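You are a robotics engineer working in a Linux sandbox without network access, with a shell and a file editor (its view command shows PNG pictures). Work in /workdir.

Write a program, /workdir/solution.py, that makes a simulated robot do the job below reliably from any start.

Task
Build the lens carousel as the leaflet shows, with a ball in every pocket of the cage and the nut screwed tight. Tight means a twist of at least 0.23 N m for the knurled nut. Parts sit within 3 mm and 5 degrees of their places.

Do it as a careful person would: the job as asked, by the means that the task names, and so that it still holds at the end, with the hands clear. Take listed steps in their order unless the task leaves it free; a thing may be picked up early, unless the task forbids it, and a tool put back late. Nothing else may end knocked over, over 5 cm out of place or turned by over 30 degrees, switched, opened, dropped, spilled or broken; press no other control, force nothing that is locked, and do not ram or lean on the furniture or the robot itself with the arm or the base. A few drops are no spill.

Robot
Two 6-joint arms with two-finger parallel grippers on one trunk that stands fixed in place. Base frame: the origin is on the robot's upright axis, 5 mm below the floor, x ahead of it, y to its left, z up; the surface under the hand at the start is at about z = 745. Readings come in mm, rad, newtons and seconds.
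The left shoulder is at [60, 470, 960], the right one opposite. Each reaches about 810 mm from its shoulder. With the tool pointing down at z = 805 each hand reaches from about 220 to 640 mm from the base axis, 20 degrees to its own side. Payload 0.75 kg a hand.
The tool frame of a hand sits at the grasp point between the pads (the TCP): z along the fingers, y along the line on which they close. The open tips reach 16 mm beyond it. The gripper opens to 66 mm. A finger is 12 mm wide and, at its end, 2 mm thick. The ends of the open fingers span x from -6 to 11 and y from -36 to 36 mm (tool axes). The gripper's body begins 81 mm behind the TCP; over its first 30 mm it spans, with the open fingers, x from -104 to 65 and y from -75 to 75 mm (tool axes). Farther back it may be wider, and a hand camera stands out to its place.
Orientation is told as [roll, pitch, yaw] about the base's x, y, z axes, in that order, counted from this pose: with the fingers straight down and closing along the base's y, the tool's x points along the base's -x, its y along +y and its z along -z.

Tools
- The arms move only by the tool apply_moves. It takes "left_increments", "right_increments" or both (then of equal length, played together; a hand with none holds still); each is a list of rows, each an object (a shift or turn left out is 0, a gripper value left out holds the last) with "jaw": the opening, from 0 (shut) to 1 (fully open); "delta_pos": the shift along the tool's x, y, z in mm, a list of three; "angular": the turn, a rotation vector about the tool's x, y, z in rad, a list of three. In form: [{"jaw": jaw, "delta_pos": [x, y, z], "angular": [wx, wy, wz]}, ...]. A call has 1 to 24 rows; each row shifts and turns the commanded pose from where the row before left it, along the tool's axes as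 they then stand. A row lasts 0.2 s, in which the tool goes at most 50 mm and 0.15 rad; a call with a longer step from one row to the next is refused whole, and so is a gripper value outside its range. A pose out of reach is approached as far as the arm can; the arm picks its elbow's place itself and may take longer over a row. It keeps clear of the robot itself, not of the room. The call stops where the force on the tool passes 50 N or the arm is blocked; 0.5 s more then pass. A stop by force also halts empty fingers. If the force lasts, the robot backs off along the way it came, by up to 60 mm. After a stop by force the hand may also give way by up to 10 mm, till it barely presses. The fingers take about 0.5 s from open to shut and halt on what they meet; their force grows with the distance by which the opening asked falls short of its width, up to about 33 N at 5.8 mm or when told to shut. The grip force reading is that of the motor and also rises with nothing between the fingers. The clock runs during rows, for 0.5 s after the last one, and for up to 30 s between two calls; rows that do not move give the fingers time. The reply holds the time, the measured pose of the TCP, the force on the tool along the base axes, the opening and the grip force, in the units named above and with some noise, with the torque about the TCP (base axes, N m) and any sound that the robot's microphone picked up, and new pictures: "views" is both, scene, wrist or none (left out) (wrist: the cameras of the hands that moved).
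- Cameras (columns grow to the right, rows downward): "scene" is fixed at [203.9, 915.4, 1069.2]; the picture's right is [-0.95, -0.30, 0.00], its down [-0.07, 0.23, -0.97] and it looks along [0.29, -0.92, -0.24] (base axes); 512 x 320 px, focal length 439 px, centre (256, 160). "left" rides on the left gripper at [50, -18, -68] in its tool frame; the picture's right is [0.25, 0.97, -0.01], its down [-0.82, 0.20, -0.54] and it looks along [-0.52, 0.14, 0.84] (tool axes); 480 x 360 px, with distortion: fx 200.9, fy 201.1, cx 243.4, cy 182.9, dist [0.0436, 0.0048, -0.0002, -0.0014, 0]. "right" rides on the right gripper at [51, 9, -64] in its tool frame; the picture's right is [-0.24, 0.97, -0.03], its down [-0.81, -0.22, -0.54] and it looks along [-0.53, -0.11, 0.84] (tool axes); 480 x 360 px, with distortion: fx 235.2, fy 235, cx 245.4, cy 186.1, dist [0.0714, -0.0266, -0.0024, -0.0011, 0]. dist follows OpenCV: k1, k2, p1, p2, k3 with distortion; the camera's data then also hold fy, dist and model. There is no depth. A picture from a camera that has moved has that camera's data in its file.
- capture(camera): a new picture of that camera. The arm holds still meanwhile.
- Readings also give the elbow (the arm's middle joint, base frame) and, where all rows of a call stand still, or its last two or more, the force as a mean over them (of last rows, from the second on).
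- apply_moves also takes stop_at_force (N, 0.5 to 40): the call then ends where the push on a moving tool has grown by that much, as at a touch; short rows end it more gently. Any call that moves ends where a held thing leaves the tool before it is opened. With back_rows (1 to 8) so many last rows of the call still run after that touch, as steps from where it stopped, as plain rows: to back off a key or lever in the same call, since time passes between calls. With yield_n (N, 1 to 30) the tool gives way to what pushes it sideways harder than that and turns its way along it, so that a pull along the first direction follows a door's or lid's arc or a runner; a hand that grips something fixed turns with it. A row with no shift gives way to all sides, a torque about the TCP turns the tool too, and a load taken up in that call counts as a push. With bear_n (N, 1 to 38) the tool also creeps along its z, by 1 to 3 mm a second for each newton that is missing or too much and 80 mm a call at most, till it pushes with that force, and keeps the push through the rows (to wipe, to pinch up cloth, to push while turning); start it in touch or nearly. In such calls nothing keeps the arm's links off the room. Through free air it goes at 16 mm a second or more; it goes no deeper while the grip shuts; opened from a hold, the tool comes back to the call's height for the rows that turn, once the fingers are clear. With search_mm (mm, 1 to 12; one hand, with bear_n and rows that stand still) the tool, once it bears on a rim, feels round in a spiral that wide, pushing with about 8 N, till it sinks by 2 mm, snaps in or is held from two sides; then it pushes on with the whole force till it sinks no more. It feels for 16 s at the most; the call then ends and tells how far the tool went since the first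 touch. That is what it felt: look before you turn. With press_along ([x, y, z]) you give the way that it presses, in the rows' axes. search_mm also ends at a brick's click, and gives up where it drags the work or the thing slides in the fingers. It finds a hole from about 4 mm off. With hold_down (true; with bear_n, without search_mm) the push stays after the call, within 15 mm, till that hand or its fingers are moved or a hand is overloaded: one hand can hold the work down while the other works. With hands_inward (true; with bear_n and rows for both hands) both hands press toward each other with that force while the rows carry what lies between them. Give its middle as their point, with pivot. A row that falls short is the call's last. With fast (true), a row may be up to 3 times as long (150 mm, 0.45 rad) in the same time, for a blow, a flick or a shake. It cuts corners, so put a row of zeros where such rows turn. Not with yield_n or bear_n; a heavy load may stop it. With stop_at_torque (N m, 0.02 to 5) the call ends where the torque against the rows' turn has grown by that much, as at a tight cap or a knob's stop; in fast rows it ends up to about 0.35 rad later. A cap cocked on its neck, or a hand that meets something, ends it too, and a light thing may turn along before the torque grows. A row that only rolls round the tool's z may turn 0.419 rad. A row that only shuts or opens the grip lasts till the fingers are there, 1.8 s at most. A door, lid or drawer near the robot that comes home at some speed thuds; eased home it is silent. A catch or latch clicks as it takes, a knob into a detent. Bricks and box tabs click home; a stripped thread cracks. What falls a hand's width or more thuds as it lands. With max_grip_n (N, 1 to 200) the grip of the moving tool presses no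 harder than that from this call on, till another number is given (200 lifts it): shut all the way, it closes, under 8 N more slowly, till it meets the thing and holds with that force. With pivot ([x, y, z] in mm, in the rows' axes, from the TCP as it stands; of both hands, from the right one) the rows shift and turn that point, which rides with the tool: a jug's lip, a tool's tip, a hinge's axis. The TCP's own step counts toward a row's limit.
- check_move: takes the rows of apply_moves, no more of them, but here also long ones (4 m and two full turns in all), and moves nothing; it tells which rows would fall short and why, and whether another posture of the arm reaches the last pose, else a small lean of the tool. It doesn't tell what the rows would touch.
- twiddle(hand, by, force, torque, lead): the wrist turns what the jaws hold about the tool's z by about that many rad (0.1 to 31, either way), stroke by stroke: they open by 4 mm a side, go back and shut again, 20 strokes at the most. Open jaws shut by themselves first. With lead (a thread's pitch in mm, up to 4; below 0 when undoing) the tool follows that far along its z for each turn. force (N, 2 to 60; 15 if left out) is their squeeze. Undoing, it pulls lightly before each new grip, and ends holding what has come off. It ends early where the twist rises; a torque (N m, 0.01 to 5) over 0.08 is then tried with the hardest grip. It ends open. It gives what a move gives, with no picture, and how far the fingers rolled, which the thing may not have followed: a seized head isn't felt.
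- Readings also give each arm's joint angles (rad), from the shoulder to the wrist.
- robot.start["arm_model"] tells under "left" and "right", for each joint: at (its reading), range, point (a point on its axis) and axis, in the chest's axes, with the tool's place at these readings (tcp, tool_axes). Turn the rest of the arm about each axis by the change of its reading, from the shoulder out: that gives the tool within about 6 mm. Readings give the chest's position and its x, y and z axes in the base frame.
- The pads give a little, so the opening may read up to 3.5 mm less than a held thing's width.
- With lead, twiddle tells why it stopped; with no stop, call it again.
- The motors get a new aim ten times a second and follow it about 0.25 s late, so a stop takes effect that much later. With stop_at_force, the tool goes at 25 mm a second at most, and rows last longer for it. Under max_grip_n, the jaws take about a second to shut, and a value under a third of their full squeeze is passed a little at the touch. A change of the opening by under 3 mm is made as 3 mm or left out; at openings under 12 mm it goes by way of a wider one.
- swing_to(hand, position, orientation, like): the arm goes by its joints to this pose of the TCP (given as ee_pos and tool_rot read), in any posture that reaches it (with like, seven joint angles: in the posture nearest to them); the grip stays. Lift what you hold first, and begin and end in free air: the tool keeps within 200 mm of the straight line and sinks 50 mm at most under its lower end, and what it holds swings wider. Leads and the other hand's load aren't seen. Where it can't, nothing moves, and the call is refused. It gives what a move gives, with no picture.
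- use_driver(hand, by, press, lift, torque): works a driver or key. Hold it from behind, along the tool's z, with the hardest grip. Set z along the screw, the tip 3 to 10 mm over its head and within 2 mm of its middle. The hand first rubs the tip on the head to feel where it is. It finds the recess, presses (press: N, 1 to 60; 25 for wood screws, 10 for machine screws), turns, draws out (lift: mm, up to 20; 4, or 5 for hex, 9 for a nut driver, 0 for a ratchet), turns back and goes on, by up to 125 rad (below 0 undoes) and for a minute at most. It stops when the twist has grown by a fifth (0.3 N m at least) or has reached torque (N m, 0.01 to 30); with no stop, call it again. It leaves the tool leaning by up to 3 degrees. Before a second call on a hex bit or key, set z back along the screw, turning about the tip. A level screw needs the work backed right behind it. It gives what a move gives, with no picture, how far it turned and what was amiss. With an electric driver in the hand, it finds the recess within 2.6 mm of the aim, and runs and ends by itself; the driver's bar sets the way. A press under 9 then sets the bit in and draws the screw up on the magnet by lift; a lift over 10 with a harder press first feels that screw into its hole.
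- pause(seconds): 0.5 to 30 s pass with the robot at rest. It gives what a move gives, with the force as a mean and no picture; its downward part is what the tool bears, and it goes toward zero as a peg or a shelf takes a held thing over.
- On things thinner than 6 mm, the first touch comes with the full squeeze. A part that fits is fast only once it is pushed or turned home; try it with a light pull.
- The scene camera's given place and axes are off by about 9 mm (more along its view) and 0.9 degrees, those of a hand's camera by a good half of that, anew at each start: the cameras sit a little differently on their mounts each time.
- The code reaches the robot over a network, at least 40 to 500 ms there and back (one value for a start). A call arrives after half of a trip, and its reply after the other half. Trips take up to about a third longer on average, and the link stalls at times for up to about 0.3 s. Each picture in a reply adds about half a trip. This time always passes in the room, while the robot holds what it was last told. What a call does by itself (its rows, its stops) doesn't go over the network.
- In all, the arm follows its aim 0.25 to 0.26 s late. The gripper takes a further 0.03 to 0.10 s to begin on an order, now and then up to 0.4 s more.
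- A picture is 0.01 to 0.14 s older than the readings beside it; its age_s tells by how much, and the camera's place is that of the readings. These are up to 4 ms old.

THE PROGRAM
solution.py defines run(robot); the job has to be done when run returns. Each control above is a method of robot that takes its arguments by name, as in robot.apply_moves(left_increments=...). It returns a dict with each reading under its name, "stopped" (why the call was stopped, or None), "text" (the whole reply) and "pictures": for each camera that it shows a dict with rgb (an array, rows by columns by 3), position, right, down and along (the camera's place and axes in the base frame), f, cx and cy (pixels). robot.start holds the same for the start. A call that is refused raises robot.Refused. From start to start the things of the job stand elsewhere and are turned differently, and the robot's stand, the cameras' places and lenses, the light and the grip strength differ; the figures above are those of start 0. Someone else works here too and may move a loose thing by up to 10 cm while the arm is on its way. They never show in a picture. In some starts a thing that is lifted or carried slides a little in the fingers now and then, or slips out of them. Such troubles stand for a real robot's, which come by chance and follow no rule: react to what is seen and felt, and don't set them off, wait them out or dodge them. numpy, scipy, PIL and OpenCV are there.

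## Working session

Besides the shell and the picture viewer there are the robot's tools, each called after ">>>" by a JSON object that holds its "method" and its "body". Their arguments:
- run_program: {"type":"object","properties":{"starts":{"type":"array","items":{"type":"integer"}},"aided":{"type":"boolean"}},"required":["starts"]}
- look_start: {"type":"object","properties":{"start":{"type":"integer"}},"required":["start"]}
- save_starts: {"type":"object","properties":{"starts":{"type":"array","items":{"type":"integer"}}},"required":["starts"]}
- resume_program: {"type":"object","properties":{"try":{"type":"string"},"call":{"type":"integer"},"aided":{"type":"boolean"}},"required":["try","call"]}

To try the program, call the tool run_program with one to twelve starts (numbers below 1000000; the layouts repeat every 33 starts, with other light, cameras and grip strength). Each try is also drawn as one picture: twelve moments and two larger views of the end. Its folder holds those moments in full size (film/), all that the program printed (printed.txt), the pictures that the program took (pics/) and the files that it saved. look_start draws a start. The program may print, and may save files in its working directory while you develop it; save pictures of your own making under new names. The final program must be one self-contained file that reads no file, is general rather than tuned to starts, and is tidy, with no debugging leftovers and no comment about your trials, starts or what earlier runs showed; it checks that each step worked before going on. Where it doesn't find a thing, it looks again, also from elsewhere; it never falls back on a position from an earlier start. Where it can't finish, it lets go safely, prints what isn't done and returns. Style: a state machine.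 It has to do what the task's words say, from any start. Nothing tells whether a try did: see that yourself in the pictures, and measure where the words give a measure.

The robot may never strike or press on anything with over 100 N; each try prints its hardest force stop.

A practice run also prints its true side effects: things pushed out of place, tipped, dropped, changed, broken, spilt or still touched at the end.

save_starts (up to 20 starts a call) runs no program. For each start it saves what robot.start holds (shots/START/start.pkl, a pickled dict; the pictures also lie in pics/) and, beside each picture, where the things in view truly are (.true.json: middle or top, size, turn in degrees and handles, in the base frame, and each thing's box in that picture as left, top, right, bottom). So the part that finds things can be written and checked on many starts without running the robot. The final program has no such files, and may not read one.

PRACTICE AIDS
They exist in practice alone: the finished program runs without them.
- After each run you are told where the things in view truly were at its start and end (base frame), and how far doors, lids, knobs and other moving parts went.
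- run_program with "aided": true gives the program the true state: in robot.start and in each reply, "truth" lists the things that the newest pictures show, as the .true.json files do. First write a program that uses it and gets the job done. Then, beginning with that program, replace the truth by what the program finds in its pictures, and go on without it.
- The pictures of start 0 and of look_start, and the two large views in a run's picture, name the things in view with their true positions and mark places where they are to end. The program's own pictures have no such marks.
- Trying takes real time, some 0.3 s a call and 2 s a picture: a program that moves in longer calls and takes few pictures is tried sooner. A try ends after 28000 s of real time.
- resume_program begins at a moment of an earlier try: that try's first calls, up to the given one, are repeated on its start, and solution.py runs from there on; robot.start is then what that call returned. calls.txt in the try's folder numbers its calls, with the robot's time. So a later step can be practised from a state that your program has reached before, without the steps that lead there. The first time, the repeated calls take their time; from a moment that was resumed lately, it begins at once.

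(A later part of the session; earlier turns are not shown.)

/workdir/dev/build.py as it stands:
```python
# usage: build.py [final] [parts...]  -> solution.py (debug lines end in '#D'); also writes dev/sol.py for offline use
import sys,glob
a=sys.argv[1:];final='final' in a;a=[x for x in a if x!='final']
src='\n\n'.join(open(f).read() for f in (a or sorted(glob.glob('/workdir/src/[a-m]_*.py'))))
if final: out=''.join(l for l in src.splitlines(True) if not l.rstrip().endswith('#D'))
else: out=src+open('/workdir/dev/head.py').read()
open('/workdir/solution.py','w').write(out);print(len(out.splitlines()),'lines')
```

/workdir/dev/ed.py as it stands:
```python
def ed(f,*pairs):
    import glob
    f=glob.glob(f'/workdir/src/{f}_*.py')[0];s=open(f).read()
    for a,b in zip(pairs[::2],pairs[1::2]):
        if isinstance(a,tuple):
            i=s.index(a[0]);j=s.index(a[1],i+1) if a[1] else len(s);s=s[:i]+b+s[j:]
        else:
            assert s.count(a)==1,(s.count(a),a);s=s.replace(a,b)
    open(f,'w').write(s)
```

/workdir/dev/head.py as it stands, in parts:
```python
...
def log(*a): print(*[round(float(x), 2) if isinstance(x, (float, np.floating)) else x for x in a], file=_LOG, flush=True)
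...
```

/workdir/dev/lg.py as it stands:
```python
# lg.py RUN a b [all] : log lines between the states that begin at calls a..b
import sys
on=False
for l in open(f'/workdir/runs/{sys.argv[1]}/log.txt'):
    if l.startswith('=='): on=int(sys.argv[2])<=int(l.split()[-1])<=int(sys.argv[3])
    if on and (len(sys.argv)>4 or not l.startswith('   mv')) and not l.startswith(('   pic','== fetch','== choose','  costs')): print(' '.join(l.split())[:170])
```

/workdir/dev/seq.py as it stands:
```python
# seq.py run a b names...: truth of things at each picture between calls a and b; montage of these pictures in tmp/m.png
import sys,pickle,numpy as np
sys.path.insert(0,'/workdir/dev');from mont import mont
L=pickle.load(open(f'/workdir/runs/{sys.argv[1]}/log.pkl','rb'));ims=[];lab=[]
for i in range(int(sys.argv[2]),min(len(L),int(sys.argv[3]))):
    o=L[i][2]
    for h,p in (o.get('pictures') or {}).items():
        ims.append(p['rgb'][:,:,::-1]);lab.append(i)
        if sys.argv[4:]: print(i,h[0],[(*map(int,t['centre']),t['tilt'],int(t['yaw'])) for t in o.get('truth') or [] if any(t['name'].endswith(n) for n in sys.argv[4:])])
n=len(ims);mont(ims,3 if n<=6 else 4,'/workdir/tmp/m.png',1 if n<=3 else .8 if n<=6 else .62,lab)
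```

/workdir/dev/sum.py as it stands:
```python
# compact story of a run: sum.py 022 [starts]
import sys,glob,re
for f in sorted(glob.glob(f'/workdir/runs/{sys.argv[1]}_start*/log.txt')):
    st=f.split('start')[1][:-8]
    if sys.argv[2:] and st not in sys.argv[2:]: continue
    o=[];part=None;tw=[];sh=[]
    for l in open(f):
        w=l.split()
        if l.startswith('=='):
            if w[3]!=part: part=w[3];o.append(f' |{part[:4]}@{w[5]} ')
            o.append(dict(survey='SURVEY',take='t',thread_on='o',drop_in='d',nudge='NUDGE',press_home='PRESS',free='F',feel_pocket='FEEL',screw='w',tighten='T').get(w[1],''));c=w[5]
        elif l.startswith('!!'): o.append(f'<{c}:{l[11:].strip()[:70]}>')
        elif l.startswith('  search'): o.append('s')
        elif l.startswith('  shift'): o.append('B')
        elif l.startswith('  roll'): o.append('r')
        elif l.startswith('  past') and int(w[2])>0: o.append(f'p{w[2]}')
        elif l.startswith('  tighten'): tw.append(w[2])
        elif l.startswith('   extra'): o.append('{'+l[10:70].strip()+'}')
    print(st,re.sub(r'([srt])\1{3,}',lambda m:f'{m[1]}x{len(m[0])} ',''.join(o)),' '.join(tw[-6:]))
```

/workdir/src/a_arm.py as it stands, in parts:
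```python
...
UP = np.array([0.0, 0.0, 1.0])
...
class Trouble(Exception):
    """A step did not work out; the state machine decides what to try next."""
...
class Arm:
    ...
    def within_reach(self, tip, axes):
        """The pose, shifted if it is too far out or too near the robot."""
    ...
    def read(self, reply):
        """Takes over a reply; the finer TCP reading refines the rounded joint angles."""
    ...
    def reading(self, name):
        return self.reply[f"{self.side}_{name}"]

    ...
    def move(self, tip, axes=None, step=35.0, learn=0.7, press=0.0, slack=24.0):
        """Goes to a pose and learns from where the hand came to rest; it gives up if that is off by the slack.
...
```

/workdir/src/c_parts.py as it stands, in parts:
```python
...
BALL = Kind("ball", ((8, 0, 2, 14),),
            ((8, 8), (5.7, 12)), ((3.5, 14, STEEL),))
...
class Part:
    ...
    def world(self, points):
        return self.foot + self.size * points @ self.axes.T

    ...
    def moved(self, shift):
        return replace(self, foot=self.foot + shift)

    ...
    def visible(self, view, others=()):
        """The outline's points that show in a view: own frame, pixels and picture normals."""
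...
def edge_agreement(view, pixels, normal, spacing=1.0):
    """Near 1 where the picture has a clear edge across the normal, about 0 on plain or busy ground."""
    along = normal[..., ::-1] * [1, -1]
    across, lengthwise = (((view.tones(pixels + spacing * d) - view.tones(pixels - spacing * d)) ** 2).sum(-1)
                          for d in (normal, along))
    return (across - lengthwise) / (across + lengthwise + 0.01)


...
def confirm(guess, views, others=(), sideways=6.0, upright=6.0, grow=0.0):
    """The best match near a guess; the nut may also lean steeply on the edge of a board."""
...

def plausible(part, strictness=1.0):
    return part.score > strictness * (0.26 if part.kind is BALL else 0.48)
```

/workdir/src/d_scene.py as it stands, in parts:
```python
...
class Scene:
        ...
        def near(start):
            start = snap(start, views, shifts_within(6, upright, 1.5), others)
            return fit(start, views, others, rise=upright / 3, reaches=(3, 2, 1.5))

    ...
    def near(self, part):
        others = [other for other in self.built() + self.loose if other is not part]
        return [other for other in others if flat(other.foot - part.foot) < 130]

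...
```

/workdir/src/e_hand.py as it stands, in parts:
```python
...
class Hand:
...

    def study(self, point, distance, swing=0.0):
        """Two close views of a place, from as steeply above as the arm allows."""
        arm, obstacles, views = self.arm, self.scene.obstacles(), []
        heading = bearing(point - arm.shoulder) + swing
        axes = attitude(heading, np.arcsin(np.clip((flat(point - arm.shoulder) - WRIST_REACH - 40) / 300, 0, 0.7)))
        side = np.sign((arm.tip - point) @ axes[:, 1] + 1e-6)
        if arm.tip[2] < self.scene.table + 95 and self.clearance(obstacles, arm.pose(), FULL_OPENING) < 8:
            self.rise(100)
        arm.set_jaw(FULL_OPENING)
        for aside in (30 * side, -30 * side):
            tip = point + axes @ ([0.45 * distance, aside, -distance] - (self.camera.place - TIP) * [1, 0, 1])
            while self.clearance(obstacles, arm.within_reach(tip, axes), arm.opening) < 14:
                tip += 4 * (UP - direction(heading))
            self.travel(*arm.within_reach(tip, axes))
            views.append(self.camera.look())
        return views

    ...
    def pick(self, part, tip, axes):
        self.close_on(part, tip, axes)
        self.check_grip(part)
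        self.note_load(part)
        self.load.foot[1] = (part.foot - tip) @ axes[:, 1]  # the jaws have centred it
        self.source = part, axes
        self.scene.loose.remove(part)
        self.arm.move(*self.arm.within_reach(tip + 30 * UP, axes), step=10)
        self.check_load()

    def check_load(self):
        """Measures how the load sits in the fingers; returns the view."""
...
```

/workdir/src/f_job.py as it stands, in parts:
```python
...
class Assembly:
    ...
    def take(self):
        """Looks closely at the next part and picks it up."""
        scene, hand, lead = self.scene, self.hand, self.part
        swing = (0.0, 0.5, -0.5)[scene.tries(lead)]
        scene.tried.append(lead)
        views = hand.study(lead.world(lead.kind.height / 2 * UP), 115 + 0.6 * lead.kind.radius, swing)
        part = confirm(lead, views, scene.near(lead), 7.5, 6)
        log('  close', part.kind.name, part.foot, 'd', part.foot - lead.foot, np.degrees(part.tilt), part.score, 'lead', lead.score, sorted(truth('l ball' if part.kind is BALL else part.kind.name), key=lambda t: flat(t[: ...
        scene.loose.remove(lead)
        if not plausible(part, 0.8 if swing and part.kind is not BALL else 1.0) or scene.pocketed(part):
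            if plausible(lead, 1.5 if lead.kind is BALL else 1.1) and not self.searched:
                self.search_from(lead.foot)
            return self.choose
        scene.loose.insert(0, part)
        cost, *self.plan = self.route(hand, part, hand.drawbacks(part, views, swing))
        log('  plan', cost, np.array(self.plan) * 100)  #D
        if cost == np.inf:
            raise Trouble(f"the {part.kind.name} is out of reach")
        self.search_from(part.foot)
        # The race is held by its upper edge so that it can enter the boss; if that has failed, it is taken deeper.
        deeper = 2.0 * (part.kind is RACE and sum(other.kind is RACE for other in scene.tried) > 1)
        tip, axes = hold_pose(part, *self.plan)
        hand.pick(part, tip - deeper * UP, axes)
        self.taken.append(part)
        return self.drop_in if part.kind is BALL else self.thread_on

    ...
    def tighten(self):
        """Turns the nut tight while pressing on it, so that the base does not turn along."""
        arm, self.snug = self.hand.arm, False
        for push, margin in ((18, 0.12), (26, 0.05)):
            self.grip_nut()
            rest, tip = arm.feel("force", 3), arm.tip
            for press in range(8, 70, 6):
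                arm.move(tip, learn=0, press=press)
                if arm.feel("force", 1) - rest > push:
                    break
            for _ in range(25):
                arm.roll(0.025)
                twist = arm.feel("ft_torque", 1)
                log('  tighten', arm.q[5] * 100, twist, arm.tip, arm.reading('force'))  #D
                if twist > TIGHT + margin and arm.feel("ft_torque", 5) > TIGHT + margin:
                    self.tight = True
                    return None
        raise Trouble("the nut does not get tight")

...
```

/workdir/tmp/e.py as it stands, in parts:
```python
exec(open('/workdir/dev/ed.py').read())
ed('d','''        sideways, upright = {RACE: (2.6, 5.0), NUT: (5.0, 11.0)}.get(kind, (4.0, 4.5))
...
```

```bash
cd /workdir && python - <<'EOF'
exec(open('/workdir/dev/ed.py').read())
ed('c', '''def plausible(part, strictness=1.0):
''', '''def seen_twice(ball, views, others):
    """Whether two views show the ball's outline, so that its distance is known."""
    sights = [(view, *ball.visible(view, others)[1:]) for view in views]
    return sum(edge_agreement(*sight).sum() > 11 for sight in sights if len(sight[1])) > 1


def pin_down(guess, views, others):
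    """The best match in close views; a ball's distance is easily misjudged, so it is also sought nearer and farther."""
    part = confirm(guess, views, others, 7.5, 6)
    if part.kind is not BALL:
        return part
    sights = [view.eye - part.foot for view in views]
    balls = [confirm(part.moved(rise * sight / sight[2]), views, others, 3, 4.5)
             for sight in sights for rise in range(-18, 19, 9)]
    return max([part] + balls, key=lambda ball: ball.score * (1.0 if seen_twice(ball, views, others) else 0.7))


def plausible(part, strictness=1.0):
''')
ed('e', 'def study(self, point, distance, swing=0.0):', 'def study(self, point, distance, swing=0.0, spread=30.0):',
   'for aside in (30 * side, -30 * side):', 'for aside in (spread * side, -spread * side):',
'''        self.arm.move(*self.arm.within_reach(tip + 30 * UP, axes), step=10)
        self.check_load()
''', '''        opening = self.arm.opening
        self.arm.move(*self.arm.within_reach(tip + 30 * UP, axes), step=10)
        if part.kind is BALL and self.arm.reading("force")[2] < -4.6 and abs(self.arm.opening - opening) > 0.05:
            raise Trouble("the board comes up with the ball")
        self.check_load()
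''')
ed('f', '''        views = hand.study(lead.world(lead.kind.height / 2 * UP), 115 + 0.6 * lead.kind.radius, swing)
        part = confirm(lead, views, scene.near(lead), 7.5, 6)
''', '''        middle, distance, others = lead.kind.height / 2 * UP, 115 + 0.6 * lead.kind.radius, scene.near(lead)
        views = hand.study(lead.world(middle), distance, swing)
        part = pin_down(lead, views, others)
        if part.kind is BALL and plausible(part) and not seen_twice(part, views, others):
            log('  again', part.foot, part.score)  #D
            views += hand.study(part.world(middle), distance, swing, spread=10)
            part = pin_down(part, views, others)
''', '((18, 0.12), (26, 0.05))', '((18, 0.12), (25, 0.12), (30, 0.06))')
EOF
sed -i "s/        elif l.startswith('  shift')/        elif l.startswith('  again'): o.append('A')\n        elif l.startswith('  shift')/" dev/sum.py
grep -n "def tighten" -A20 src/f_job.py; python dev/build.py
```

```text
459:    def tighten(self):
460-        """Turns the nut tight while pressing on it, so that the base does not turn along."""
461-        arm, self.snug = self.hand.arm, False
462-        for push, margin in ((18, 0.12), (25, 0.12), (30, 0.06)):
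463-            self.grip_nut()
464-            rest, tip = arm.feel("force", 3), arm.tip
465-            for press in range(8, 70, 6):
466-                arm.move(tip, learn=0, press=press)
467-                if arm.feel("force", 1) - rest > push:
468-                    break
469-            for _ in range(25):
470-                arm.roll(0.025)
471-                twist = arm.feel("ft_torque", 1)
472-                log('  tighten', arm.q[5] * 100, twist, arm.tip, arm.reading('force'))  #D
473-                if twist > TIGHT + margin and arm.feel("ft_torque", 5) > TIGHT + margin:
474-                    self.tight = True
475-                    return None
476-        raise Trouble("the nut does not get tight")
477-
478-    def recover(self):
479-        """Frees the hand: what it still holds goes back to where it lay."""
1979 lines
```

>>> {"method": "run_program", "body": {"starts": [126,127,128,129,131,132,133,134,158,163], "aided": false}}

```text
start 126: the program ran to its end; ended at 1127 s after 851 calls; force stops 0; side effects: none; picture: runs/036_start126/film.png
truly, at the start (base frame, mm): spindle base middle [443.0, 14.0, 781.0], turned -113.0 degrees; grooved race middle [493.0, -155.0, 759.0], turned 92.0 degrees; bronze bush middle [403.0, -267.0, 770.0], turned 25.0 degrees; ball cage middle [572.0, -301.0, 754.0], turned 136.0 degrees; steel ball middle [345.0, 397.0, 756.0], turned 84.0 degrees; steel ball middle [358.0, 343.0, 761.0], turned -93.0 degrees; steel ball middle [372.0, 277.0, 756.0], turned 109.0 degrees; steel ball middle [543.0, 195.0, 756.0], turned 59.0 degrees; steel ball middle [368.0, 205.0, 756.0], turned -2.0 degrees; steel ball middle [499.0, 236.0, 756.0], turned -160.0 degrees; steel ball middle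 [443.0, 163.0, 761.0], turned -94.0 degrees; steel ball middle [587.0, 249.0, 756.0], turned 155.0 degrees; steel ball middle [590.0, 165.0, 756.0], turned 179.0 degrees; thrust disc middle [359.0, -160.0, 754.0], turned 51.0 degrees; acacia platter middle [502.0, 393.0, 761.0], turned 108.0 degrees; brass washer middle [394.0, -332.0, 757.0], turned 111.0 degrees
truly, at the end (base frame, mm): spindle base middle [397.0, 36.0, 781.0], turned -115.0 degrees; grooved race middle [397.0, 36.0, 759.0], turned 76.0 degrees; ball cage middle [397.0, 36.0, 769.0], turned 167.0 degrees; acacia platter middle [399.0, 36.0, 791.0], turned 52.0 degrees; brass washer middle [398.0, 36.0, 807.0], turned 117.0 degrees; knurled nut middle [397.0, 36.0, 816.0], turned -113.0 degrees; platter board middle [464.0, 273.0, 748.0], turned -94.0 degrees; bearing board middle [428.0, -229.0, 751.0], turned -87.0 degrees
The carousel is built and the nut is tight.

start 127: the program ran to its end; ended at 967 s after 700 calls; force stops 0; side effects: none; picture: runs/036_start127/film.png
truly, at the start (base frame, mm): spindle base middle [472.0, 37.0, 775.0], turned -85.0 degrees; grooved race middle [464.0, -173.0, 753.0], turned 84.0 degrees; bronze bush middle [309.0, -216.0, 764.0], turned 147.0 degrees; ball cage middle [485.0, -376.0, 746.0], turned 4.0 degrees; steel ball middle [415.0, 433.0, 750.0], turned -84.0 degrees; steel ball middle [374.0, 392.0, 750.0], turned 124.0 degrees; steel ball middle [400.0, 381.0, 750.0], turned 15.0 degrees; steel ball middle [342.0, 308.0, 750.0], turned -58.0 degrees; steel ball middle [370.0, 229.0, 750.0], turned 118.0 degrees; steel ball middle [523.0, 219.0, 750.0], turned -105.0 degrees; steel ball middle [579.0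, 222.0, 750.0], turned -149.0 degrees; steel ball middle [474.0, 223.0, 750.0], turned 64.0 degrees; steel ball middle [635.0, 260.0, 740.0], turned 125.0 degrees; thrust disc middle [325.0, -127.0, 747.0], turned 159.0 degrees; acacia platter middle [518.0, 335.0, 755.0], turned 161.0 degrees; brass washer middle [297.0, -309.0, 750.0], turned -125.0 degrees
truly, at the end (base frame, mm): spindle base middle [404.0, 46.0, 775.0], turned -87.0 degrees; grooved race middle [404.0, 46.0, 753.0], turned 63.0 degrees; ball cage middle [404.0, 46.0, 763.0], turned 43.0 degrees; acacia platter middle [403.0, 46.0, 786.0], turned 123.0 degrees; brass washer middle [404.0, 47.0, 803.0], turned 164.0 degrees; knurled nut middle [404.0, 46.0, 813.0], turned 13.0 degrees; platter board middle [486.0, 319.0, 741.0], turned -103.0 degrees; bearing board middle [371.0, -218.0, 744.0], turned -108.0 degrees
The carousel is built and the nut is tight.

start 128: the program ran to its end; ended at 978 s after 682 calls; force stops 0; side effects: none; picture: runs/036_start128/film.png
truly, at the start (base frame, mm): spindle base middle [453.0, 92.0, 777.0], turned -90.0 degrees; grooved race middle [549.0, -98.0, 754.0], turned -97.0 degrees; bronze bush middle [370.0, -300.0, 766.0], turned 133.0 degrees; ball cage middle [619.0, -309.0, 749.0], turned 48.0 degrees; steel ball middle [265.0, 439.0, 751.0], turned 150.0 degrees; steel ball middle [261.0, 410.0, 756.0], turned -79.0 degrees; steel ball middle [287.0, 352.0, 751.0], turned 160.0 degrees; steel ball middle [309.0, 240.0, 751.0], turned 23.0 degrees; steel ball middle [290.0, 265.0, 756.0], turned -79.0 degrees; steel ball middle [494.0, 287.0, 751.0], turned 26.0 degrees; steel ball middle [392.0, 266.0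, 751.0], turned -123.0 degrees; steel ball middle [414.0, 282.0, 751.0], turned -179.0 degrees; steel ball middle [535.0, 381.0, 751.0], turned 132.0 degrees; thrust disc middle [408.0, -117.0, 748.0], turned 124.0 degrees; acacia platter middle [413.0, 397.0, 756.0], turned 169.0 degrees; brass washer middle [457.0, -301.0, 751.0], turned -88.0 degrees
truly, at the end (base frame, mm): spindle base middle [376.0, 65.0, 777.0], turned -82.0 degrees; grooved race middle [375.0, 64.0, 754.0], turned -54.0 degrees; ball cage middle [375.0, 64.0, 764.0], turned 92.0 degrees; acacia platter middle [376.0, 66.0, 789.0], turned 128.0 degrees; brass washer middle [375.0, 65.0, 805.0], turned -49.0 degrees; knurled nut middle [376.0, 65.0, 816.0], turned -150.0 degrees; platter board middle [392.0, 368.0, 742.0], turned -79.0 degrees; bearing board middle [487.0, -185.0, 745.0], turned -84.0 degrees
The carousel is built and the nut is tight.

start 129: the program ran to its end; ended at 879 s after 653 calls; force stops 0; side effects: none; picture: runs/036_start129/film.png
truly, at the start (base frame, mm): spindle base middle [526.0, -12.0, 786.0], turned -81.0 degrees; grooved race middle [502.0, -184.0, 765.0], turned 99.0 degrees; bronze bush middle [432.0, -258.0, 775.0], turned -6.0 degrees; ball cage middle [550.0, -366.0, 761.0], turned 158.0 degrees; steel ball middle [464.0, 172.0, 762.0], turned 22.0 degrees; steel ball middle [323.0, 317.0, 766.0], turned -91.0 degrees; steel ball middle [303.0, 273.0, 762.0], turned 21.0 degrees; steel ball middle [332.0, 243.0, 762.0], turned 17.0 degrees; steel ball middle [351.0, 166.0, 762.0], turned 45.0 degrees; steel ball middle [313.0, 138.0, 762.0], turned 59.0 degrees; steel ball middle [429.0, 146.0, 762.0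], turned -38.0 degrees; steel ball middle [568.0, 182.0, 754.0], turned 118.0 degrees; steel ball middle [551.0, 237.0, 762.0], turned 88.0 degrees; thrust disc middle [373.0, -196.0, 760.0], turned -82.0 degrees; acacia platter middle [451.0, 276.0, 767.0], turned 15.0 degrees; brass washer middle [420.0, -357.0, 763.0], turned -79.0 degrees
truly, at the end (base frame, mm): spindle base middle [413.0, -34.0, 786.0], turned -157.0 degrees; grooved race middle [412.0, -35.0, 765.0], turned 20.0 degrees; bronze bush middle [413.0, -34.0, 788.0], turned -54.0 degrees; acacia platter middle [413.0, -35.0, 796.0], turned -64.0 degrees; brass washer middle [413.0, -34.0, 810.0], turned -122.0 degrees; knurled nut middle [413.0, -34.0, 819.0], turned 98.0 degrees; bearing board middle [444.0, -255.0, 757.0], turned -83.0 degrees; platter board middle [428.0, 253.0, 754.0], turned -91.0 degrees
The carousel is built and the nut is tight.

start 131: the program ran to its end; ended at 1079 s after 802 calls; force stops 0; side effects: none; picture: runs/036_start131/film.png
truly, at the start (base frame, mm): spindle base middle [405.0, 28.0, 770.0], turned -106.0 degrees; grooved race middle [425.0, -154.0, 750.0], turned 59.0 degrees; bronze bush middle [274.0, -331.0, 760.0], turned 73.0 degrees; ball cage middle [394.0, -338.0, 746.0], turned -170.0 degrees; steel ball middle [336.0, 482.0, 748.0], turned 106.0 degrees; steel ball middle [331.0, 400.0, 748.0], turned 53.0 degrees; steel ball middle [318.0, 338.0, 748.0], turned -19.0 degrees; steel ball middle [294.0, 342.0, 752.0], turned -109.0 degrees; steel ball middle [329.0, 439.0, 748.0], turned -25.0 degrees; steel ball middle [303.0, 277.0, 748.0], turned -59.0 degrees; steel ball middle [431.0, 237.0, 748.0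], turned 67.0 degrees; steel ball middle [429.0, 172.0, 739.0], turned -3.0 degrees; steel ball middle [546.0, 214.0, 739.0], turned -31.0 degrees; thrust disc middle [302.0, -146.0, 745.0], turned -67.0 degrees; acacia platter middle [429.0, 346.0, 752.0], turned -88.0 degrees; brass washer middle [319.0, -309.0, 748.0], turned -76.0 degrees
truly, at the end (base frame, mm): spindle base middle [424.0, 79.0, 770.0], turned -137.0 degrees; grooved race middle [424.0, 79.0, 750.0], turned 1.0 degrees; ball cage middle [424.0, 79.0, 759.0], turned -142.0 degrees; acacia platter middle [423.0, 80.0, 780.0], turned -170.0 degrees; brass washer middle [423.0, 80.0, 795.0], turned -131.0 degrees; knurled nut middle [424.0, 79.0, 803.0], turned -134.0 degrees; platter board middle [403.0, 331.0, 740.0], turned -109.0 degrees; bearing board middle [361.0, -213.0, 742.0], turned -93.0 degrees
The carousel is built and the nut is tight.

start 132: the program ran to its end; ended at 884 s after 655 calls; force stops 0; side effects: none; picture: runs/036_start132/film.png
truly, at the start (base frame, mm): spindle base middle [466.0, 14.0, 787.0], turned 78.0 degrees; grooved race middle [473.0, -181.0, 765.0], turned 76.0 degrees; bronze bush middle [389.0, -264.0, 776.0], turned 3.0 degrees; ball cage middle [518.0, -337.0, 761.0], turned 92.0 degrees; steel ball middle [323.0, 413.0, 767.0], turned -89.0 degrees; steel ball middle [565.0, 304.0, 762.0], turned 21.0 degrees; steel ball middle [325.0, 321.0, 767.0], turned -89.0 degrees; steel ball middle [396.0, 219.0, 762.0], turned 49.0 degrees; steel ball middle [344.0, 364.0, 762.0], turned 147.0 degrees; steel ball middle [554.0, 218.0, 762.0], turned -106.0 degrees; steel ball middle [507.0, 152.0, 753.0], turned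 156.0 degrees; steel ball middle [560.0, 181.0, 762.0], turned 85.0 degrees; steel ball middle [332.0, 177.0, 762.0], turned 140.0 degrees; thrust disc middle [343.0, -159.0, 760.0], turned -17.0 degrees; acacia platter middle [460.0, 330.0, 767.0], turned -177.0 degrees; brass washer middle [344.0, -336.0, 763.0], turned 97.0 degrees
truly, at the end (base frame, mm): spindle base middle [416.0, 41.0, 787.0], turned 49.0 degrees; grooved race middle [416.0, 41.0, 765.0], turned 111.0 degrees; ball cage middle [417.0, 41.0, 775.0], turned 95.0 degrees; acacia platter middle [416.0, 41.0, 797.0], turned 122.0 degrees; brass washer middle [417.0, 41.0, 813.0], turned 37.0 degrees; knurled nut middle [416.0, 41.0, 822.0], turned 50.0 degrees; platter board middle [435.0, 308.0, 754.0], turned -88.0 degrees; bearing board middle [398.0, -240.0, 757.0], turned -99.0 degrees
The carousel is built and the nut is tight.

start 133: the program ran to its end; ended at 1059 s after 687 calls; force stops 0; side effects: none; picture: runs/036_start133/film.png
truly, at the start (base frame, mm): spindle base middle [432.0, 71.0, 788.0], turned -33.0 degrees; grooved race middle [464.0, -134.0, 765.0], turned -96.0 degrees; bronze bush middle [280.0, -207.0, 776.0], turned -78.0 degrees; ball cage middle [318.0, -122.0, 760.0], turned -76.0 degrees; steel ball middle [333.0, 395.0, 762.0], turned -166.0 degrees; steel ball middle [481.0, 252.0, 762.0], turned 3.0 degrees; steel ball middle [568.0, 295.0, 762.0], turned 49.0 degrees; steel ball middle [359.0, 330.0, 762.0], turned 54.0 degrees; steel ball middle [323.0, 296.0, 762.0], turned 21.0 degrees; steel ball middle [374.0, 249.0, 762.0], turned -4.0 degrees; steel ball middle [546.0, 262.0, 762.0], turned 95.0 degrees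; steel ball middle [537.0, 224.0, 762.0], turned -75.0 degrees; steel ball middle [449.0, 251.0, 762.0], turned -176.0 degrees; thrust disc middle [449.0, -287.0, 759.0], turned -112.0 degrees; acacia platter middle [463.0, 365.0, 767.0], turned -147.0 degrees; brass washer middle [329.0, -312.0, 762.0], turned -96.0 degrees
truly, at the end (base frame, mm): spindle base middle [451.0, 74.0, 788.0], turned -48.0 degrees; grooved race middle [452.0, 74.0, 765.0], turned -119.0 degrees; ball cage middle [452.0, 74.0, 775.0], turned -69.0 degrees; acacia platter middle [452.0, 74.0, 799.0], turned 165.0 degrees; brass washer middle [452.0, 74.0, 816.0], turned -134.0 degrees; knurled nut middle [451.0, 74.0, 827.0], turned -34.0 degrees; platter board middle [433.0, 346.0, 752.0], turned -99.0 degrees; bearing board middle [382.0, -202.0, 756.0], turned -96.0 degrees
The carousel is built and the nut is tight.

start 134: the program ran to its end; ended at 849 s after 665 calls; force stops 0; side effects: none; picture: runs/036_start134/film.png
truly, at the start (base frame, mm): spindle base middle [482.0, 102.0, 776.0], turned -79.0 degrees; grooved race middle [471.0, -108.0, 752.0], turned -93.0 degrees; bronze bush middle [363.0, -235.0, 764.0], turned -111.0 degrees; ball cage middle [471.0, -255.0, 748.0], turned 144.0 degrees; steel ball middle [342.0, 468.0, 749.0], turned -117.0 degrees; steel ball middle [478.0, 256.0, 749.0], turned -35.0 degrees; steel ball middle [601.0, 266.0, 740.0], turned -152.0 degrees; steel ball middle [579.0, 372.0, 749.0], turned -147.0 degrees; steel ball middle [306.0, 271.0, 749.0], turned -160.0 degrees; steel ball middle [334.0, 224.0, 749.0], turned -90.0 degrees; steel ball middle [573.0, 277.0, 749.0], turned -98.0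 degrees; steel ball middle [419.0, 252.0, 749.0], turned 154.0 degrees; steel ball middle [385.0, 252.0, 749.0], turned 51.0 degrees; thrust disc middle [324.0, -107.0, 747.0], turned -175.0 degrees; acacia platter middle [473.0, 382.0, 754.0], turned -89.0 degrees; brass washer middle [357.0, -294.0, 750.0], turned 63.0 degrees
truly, at the end (base frame, mm): spindle base middle [354.0, 82.0, 776.0], turned -70.0 degrees; grooved race middle [353.0, 82.0, 753.0], turned -43.0 degrees; ball cage middle [353.0, 82.0, 763.0], turned 178.0 degrees; acacia platter middle [353.0, 82.0, 787.0], turned -124.0 degrees; brass washer middle [353.0, 83.0, 804.0], turned 42.0 degrees; knurled nut middle [354.0, 82.0, 814.0], turned 101.0 degrees; platter board middle [446.0, 358.0, 740.0], turned -89.0 degrees; bearing board middle [398.0, -183.0, 743.0], turned -89.0 degrees
The carousel is built and the nut is tight.

start 158: the program ran to its end; ended at 1018 s after 725 calls; force stops 0; side effects: none; picture: runs/036_start158/film.png
truly, at the start (base frame, mm): spindle base middle [456.0, 29.0, 785.0], turned -112.0 degrees; grooved race middle [479.0, -173.0, 762.0], turned 64.0 degrees; bronze bush middle [228.0, -300.0, 774.0], turned 49.0 degrees; ball cage middle [332.0, -139.0, 757.0], turned 27.0 degrees; steel ball middle [559.0, 147.0, 759.0], turned 120.0 degrees; steel ball middle [421.0, 346.0, 759.0], turned 15.0 degrees; steel ball middle [420.0, 412.0, 759.0], turned -116.0 degrees; steel ball middle [377.0, 285.0, 764.0], turned -101.0 degrees; steel ball middle [398.0, 232.0, 759.0], turned 88.0 degrees; steel ball middle [525.0, 189.0, 759.0], turned 178.0 degrees; steel ball middle [565.0, 87.0, 749.0], turned -29.0 degrees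; steel ball middle [575.0, 189.0, 759.0], turned 18.0 degrees; steel ball middle [605.0, 173.0, 759.0], turned -178.0 degrees; thrust disc middle [444.0, -317.0, 756.0], turned -101.0 degrees; acacia platter middle [532.0, 311.0, 764.0], turned -57.0 degrees; brass washer middle [323.0, -330.0, 759.0], turned -108.0 degrees
truly, at the end (base frame, mm): spindle base middle [379.0, 48.0, 785.0], turned -125.0 degrees; grooved race middle [378.0, 48.0, 762.0], turned 116.0 degrees; ball cage middle [379.0, 48.0, 772.0], turned 19.0 degrees; acacia platter middle [379.0, 49.0, 797.0], turned -102.0 degrees; brass washer middle [379.0, 49.0, 814.0], turned -155.0 degrees; knurled nut middle [379.0, 48.0, 824.0], turned -60.0 degrees; bearing board middle [388.0, -228.0, 753.0], turned -102.0 degrees; platter board middle [500.0, 294.0, 750.0], turned -101.0 degrees
The carousel is built and the nut is tight.

start 163: the program ran to its end; ended at 2481 s after 1309 calls; force stops 0; side effects: none; picture: runs/036_start163/film.png
truly, at the start (base frame, mm): spindle base middle [432.0, 135.0, 789.0], turned -70.0 degrees; grooved race middle [477.0, -40.0, 768.0], turned -110.0 degrees; bronze bush middle [388.0, -129.0, 778.0], turned 52.0 degrees; ball cage middle [517.0, -260.0, 762.0], turned 105.0 degrees; steel ball middle [334.0, 421.0, 765.0], turned -7.0 degrees; steel ball middle [338.0, 310.0, 765.0], turned -65.0 degrees; steel ball middle [339.0, 497.0, 765.0], turned 24.0 degrees; steel ball middle [292.0, 459.0, 771.0], turned 112.0 degrees; steel ball middle [288.0, 331.0, 769.0], turned -93.0 degrees; steel ball middle [291.0, 291.0, 765.0], turned 94.0 degrees; steel ball middle [383.0, 311.0, 765.0], turned 1.0 degrees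; steel ball middle [551.0, 295.0, 756.0], turned -27.0 degrees; steel ball middle [417.0, 307.0, 765.0], turned -109.0 degrees; thrust disc middle [348.0, -47.0, 763.0], turned 173.0 degrees; acacia platter middle [424.0, 418.0, 769.0], turned -168.0 degrees; brass washer middle [378.0, -214.0, 765.0], turned -108.0 degrees
truly, at the end (base frame, mm): spindle base middle [318.0, 122.0, 789.0], turned -68.0 degrees; grooved race middle [318.0, 122.0, 768.0], turned -65.0 degrees; ball cage middle [318.0, 123.0, 777.0], turned 152.0 degrees; acacia platter middle [317.0, 122.0, 799.0], turned 147.0 degrees; brass washer middle [317.0, 122.0, 814.0], turned -115.0 degrees; knurled nut middle [295.0, 73.0, 806.0], turned 109.0 degrees; platter board middle [399.0, 397.0, 757.0], turned -93.0 degrees
Not done: the nut is not in place; the nut is not tight
```

```bash
cd /workdir && python dev/sum.py 036; c=$(grep "^== .* nut " runs/036_start163/log.txt | head -1 | awk '{print $NF}'); python dev/lg.py 036_start163 $c $((c+75)) a | cut -c1-130 | head -80
```

```text
126  |None@1 SURVEY |race@38 Bto |bush@97 to |cage@125 to |ball@166 tdtdtdtdtdtdtdtdsx8 td |disc@440 to |plat@479 to |wash@517 top1 |nut@553 to |[]@585 wwrx7 wT 0.29 0.35 0.13 0.19 0.36 0.43
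127  |None@1 SURVEY |race@38 Bto |bush@98 top9 |cage@135 to |ball@174 tdtdtdtdtdtdtdssstdsx5 td |disc@435 to |plat@470 to |wash@509 to |nut@542 to |[]@568 wwrx8 wT 0.28 0.34 0.37 0.36 0.43 0.41
128  |None@1 SURVEY |race@38 Bto |bush@100 to |cage@130 to |ball@169 tdtdtdtdtdtdtdtdtd |disc@409 to |plat@446 to |wash@486 top2 |nut@522 to |[]@550 wwrx8 wT 0.28 0.36 0.37 0.37 0.42 0.43
129  |None@1 SURVEY |race@38 Bto |bush@90 to |cage@121 to |ball@161 tdtdtdtdtdtdtdtdtd |disc@409 to |plat@445 to |wash@485 to |nut@518 to |[]@548 wrx8 wT 0.16 0.3 0.47 0.44
131  |None@1 SURVEY |race@38 to |bush@87 to |cage@116 to |ball@154 tdtdtdtdtdtdtdtdsx8 td |disc@474 top1 |plat@515 to |wash@551 top1 |nut@592 sstop1 |[]@634 wwrx6 wT 0.36 0.36 0.39 0.44 0.39 0.39
132  |None@1 SURVEY |race@38 Bto |bush@99 top1 |cage@125 to |ball@161 tdtdtdtdtdtdtdtdssstd |disc@407 to |plat@442 to |wash@477 to |nut@510 to |[]@542 wwrx8 wT 0.15 0.31 0.47
133  |None@1 SURVEY |race@38 to |bush@81 to |cage@112 to |ball@153 tdFEELtdtdtdtdtdtdtdtd |disc@397 top1 |plat@437 to |wash@477 top1 |nut@512 to |[]@545 wwrx8 wT 0.36 0.36 0.38 0.4 0.4 0.46
134  |None@1 SURVEY |race@38 Bto |bush@102 top1 |cage@128 to |ball@167 tdtdtdtdtdtdtdssstdtd |disc@418 to |plat@459 to |wash@494 to |nut@525 to |[]@555 wwrx6 wT 0.04 0.1 0.2 0.27 0.35 0.43
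158  |None@1 SURVEY |race@38 Bto |bush@98 to |cage@124 to |ball@160 tdtdtdtdtdtdtdtdtd |disc@414 to |plat@457 to |wash@494 to |nut@526 to |[]@558 wwrx8 wT 0.23 0.27 0.33 0.41 0.39 0.49
163  |None@1 SURVEY |race@38 Bto |bush@98 top1 |cage@133 toFPRESS |ball@184 tdtdtdtdtdtdtdtdsx10 td |disc@441 to |plat@479 to |wash@514 to |nut@547 tstop2sx17 SURVEYsx36 SURVEYsx48 SURVEYsx29  
== take right nut 943.4 547
mv r [ 254.1 -133.3 793. ] e [-0.7 3.9 9.3] trim [-2.3 3. 8.1] F [1.6, 2.7, -1.1] 65.6
mv r [ 303.6 -167.3 793. ] e [-0.7 0.5 2.2] trim [-1.9 0.3 2.5] F [-0.9, -2.0, 0.7] 65.6
close nut [ 277.2 -145.5 757. ] d [-5.3 4.1 6.6] 21.85 0.46 lead 0.63 []
== search right nut 951.0 551
mv r [ 293.8 -186. 846.1] e [-2.2 0.3 2.3] trim [-1.4 -0. 1. ] F [2.5, 2.6, -1.2] 65.6
mv r [ 244.5 -151.8 846.1] e [ 2. 0. -0.8] trim [ 0.2 -0.2 -0.7] F [-1.5, -1.9, 0.4] 65.6
search [ 282.5 -149.6 760. ] [([278.0, -148.0, 756.0], 0.56)] []
== take right nut 956.6 555
mv r [ 245.1 -145.6 798.4] e [-1.3 -1.6 -0.5] trim [-1.2 -0.3 -0.1] F [-0.3, -0.6, 1.6] 65.6
mv r [ 304.9 -150.9 798.4] e [-0. -0.2 1.4] trim [-0.3 0.9 0.2] F [-2.3, -1.8, 0.9] 65.6
close nut [ 277.3 -147.6 756.5] d [-0.9 0.2 0.8] 20.62 0.39 lead 0.56 []
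plan 0.65 [237.7 40. 100. ]
mv r [ 273.4 -145.7 793. ] e [0. 1.8 1.7] trim [-0.3 1. -0.8] F [2.0, 2.7, -1.9] 42.8
mv r [ 273.4 -145.7 778. ] e [-0.8 -0.4 -1.4] trim [-0.3 -0.3 -2. ] F [0.0, 1.0, 0.5] 42.8
mv r [ 273.4 -145.7 761.5] e [-0.3 0.2 -0.9] trim [ 0. -0.1 -1.5] F [0.7, 0.5, 1.1] 42.8
grip nut 0.25 e [ 0.2 -0.3 -1.5]
mv r [ 273.4 -145.7 791.5] e [ 1.3 -0.5 -0.3] trim [ 0.1 -0.2 -1.5] F [-0.5, 0.2, -2.1] 30.9
load nut [-4.6 0.2 4.1] at [-0.3 0.2 7.3] tilt 20.39 score 0.26 [ 274.7 -144.4 784.2] []
== thread_on right nut 975.6 566
mv r [ 274.7 -146.3 800. ] e [-0.1 -1. 0.1] trim [-0.8 0.2 -1.3] F [0.0, 0.5, -3.4] 30.9
mv r [319.8 114.9 856.7] e [-0.7 -1.7 -4.4] trim [-0.8 0.9 -1.4] F [-2.3, -5.5, 0.3] 30.9
load nut [-4.8 -0.1 5.7] at [-5.1 0.1 13. ] tilt 1.01 score 0.27 [323.2 122.6 842.5] []
stack [320.8 118.4 751. ] moved [0. 0.6 0.1] 0.71 []
mv r [317.2 109.5 852.6] e [-0.6 0.7 -5.6] trim [-0.3 2.1 1.7] F [4.6, 7.6, -1.2] 30.9
mv r [323.6 106.6 846. ] e [0.9 0.2 0.3] trim [0.1 1.6 5.6] F [3.2, 7.1, -0.3] 30.9
mv r [323.6 106.6 841. ] e [-0.9 -2.4 -4.1] trim [-0.2 1.5 5.5] F [-0.1, 0.2, 1.7] 30.9 press 8
touch [ 5.5 -5.4 -4.4]
mv r [323.6 106.6 844.7] e [-0.3 -0.7 -1.8] trim [-0.2 1.5 5.5] F [0.0, 1.5, -1.0] 30.9
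mv r [317.2 109.5 841.7] e [0.6 2.7 5.7] trim [-0.2 1.5 5.5] F [-0.9, -1.8, 1.3] 30.9
mv r [317.2 109.5 841.7] e [-0.3 0.1 0.7] trim [-0.4 0.6 3.5] F [-0.2, 0.4, 1.6] 30.9
mv r [317.2 109.5 830.7] e [0.3 0.6 6.9] trim [-0.3 0.6 3.3] F [-1.3, -5.1, 7.0] 30.9
mv r [317.2 109.5 836.7] e [-1.1 -0.7 -2.6] trim [-0.3 0.6 3.3] F [0.0, 1.9, 5.0] 30.9 press 11.70128092082755
mv r [316.5 109.1 836.7] e [-1.5 -1.5 -3.9] trim [-0.1 0.7 3.3] F [1.5, 2.9, 1.3] 30.9 press 11.70128092082755
past nut 2 [-2.7 1.3 -4. ] [] []
mv r [314.2 106. 851. ] e [-0.2 -0.5 -4.6] trim [0.2 1. 3.3] F [2.8, 5.6, -1.7] 40.1
== inspect right nut 997.2 580
mv r [271.6 77.4 855.3] e [1.4 0.2 4. ] trim [0.4 1.3 6.5] F [-2.0, -7.0, -0.3] 66.0
mv r [323.2 54.4 855.3] e [ 3.7 -1.9 -1.7] trim [-0.6 1.2 3.7] F [1.3, 1.8, 1.4] 66.0
stack [320.7 117.9 751.1] moved [-0.1 -0.5 0. ] 0.79 []
seat? nut [ 0.9 1.1 -5.1] 0.0 0.27 0.07 []
== change_hands right nut 1004.9 585
mv r [ 280. -500. 981.1] e [-5. 4.1 4.1] trim [-3.2 2.5 4.9] F [2.4, -0.5, 0.2] 66.0
== inspect left nut 890.1 586
mv l [326.3 160.7 860.6] e [1.4 2.9 0.9] trim [-0.2 2.5 -0.3] F [-2.4, 2.0, 0.7] 66.0
mv l [278.1 125. 860.6] e [ 0.4 0.5 -0.9] trim [-1.1 0.5 -0.9] F [1.8, -3.4, -1.3] 66.0
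stack [320.9 118.5 747.1] moved [ 0.1 0.6 -3.9] 0.85 []
seat? nut [ 1.8 -1. -5.7] 0.0 0.28 0.05 []
stuck? [(array([-9., 6., 6.]), 0.05), (array([-3., 3., -7.]), 0.0)]
== search left nut 1017.5 590
mv l [275.5 129.1 847. ] e [ 1. 0.1 -0.4] trim [-1.4 0.2 -0.2] F [-0.5, -0.3, 0.9] 66.0
mv l [323.7 164.9 847. ] e [ 1.4 -0.1 -0.2] trim [-2. 0.1 0.1] F [2.1, -1.8, -0.7] 66.0
search [320.8 118.4 756.1] [] []
== search left nut 1023.2 594
mv l [224.3 162.9 847. ] e [ 0.9 -1.3 1.8] trim [-3. 0.1 0.2] F [1.7, -3.0, -1.5] 66.0
mv l [220. 139.3 847. ] e [-1.8 1.4 -1.4] trim [-3.7 1. -1.1] F [-0.8, 2.1, 0.0] 66.0
search [210.8 118.4 756.1] [] []
== search left nut 1029.4 598
mv l [384.3 121.1 847. ] e [-0. 1.7 -0.7] trim [-2.4 0.1 -0.1] F [-3.1, 3.3, -0.7] 66.0
mv l [425.6 164.7 847. ] e [-0.3 -0.8 0.2] trim [-2.4 -1.1 0.4] F [-2.6, 2.0, 0.0] 66.0
search [430.8 118.4 756.1] [] []
== search left nut 1035.8 602
mv l [330.6 23.9 847. ] e [-3.9 -2.9 -0.9] trim [-2.2 -0.5 0.3] F [-2.1, 4.6, 0.0] 66.0
mv l [277.6 -4.2 847. ] e [ 0.9 0.4 -2.5] trim [0.6 1.5 0.9] F [1.9, -4.8, -0.5] 66.0
search [320.8 -21.6 756.1] [] []
== search left nut 1041.9 606
mv l [274.3 257.5 847. ] e [ 1.8 -1.7 6.1] trim [-0. 1.2 2.7] F [1.8, -1.5, 0.0] 66.0
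mv l [312.1 304.1 847. ] e [-0.5 1.4 -0.8] trim [-1.3 2.4 -1.5] F [0.5, -0.3, 0.9] 66.0
search [320.8 258.4 756.1] [] []
== search left nut 1049.0 610
mv l [229. 21.2 847. ] e [ 1.6 1.7 -3.1] trim [-0.9 1.4 -1. ] F [-1.9, 3.7, -0.5] 66.0
mv l [219.9 3.6 847. ] e [-0.3 0.7 -1.1] trim [-2.1 0.2 1.2] F [-1.3, 3.2, 0.7] 66.0
search [210.8 -21.6 756.1] [] []
== search left nut 1055.8 614
mv l [385.4 -11.3 847. ] e [ 1.3 1.1 -0.1] trim [-1.8 -0.2 2. ] F [-4.7, 7.3, -0.1] 66.0
mv l [433.3 24.9 847. ] e [ 1.2 2. -4.8] trim [-2.8 -1. 2.1] F [0.8, -1.1, -1.0] 66.0
search [430.8 -21.6 756.1] [] []
== search left nut 1062.7 618
mv l [385. 250. 847.] e [-2. -4.2 7.1] trim [-3.6 -2.3 5.4] F [3.9, -1.6, -0.1] 66.0
mv l [414.8 302.1 847. ] e [-0.4 -0.6 2.4] trim [-2.3 0.6 0.4] F [-0.6, -0.5, 1.3] 66.0
```

```bash
cd /workdir && python dev/seq.py 036_start163 547 594
```

```text
(no output)
```

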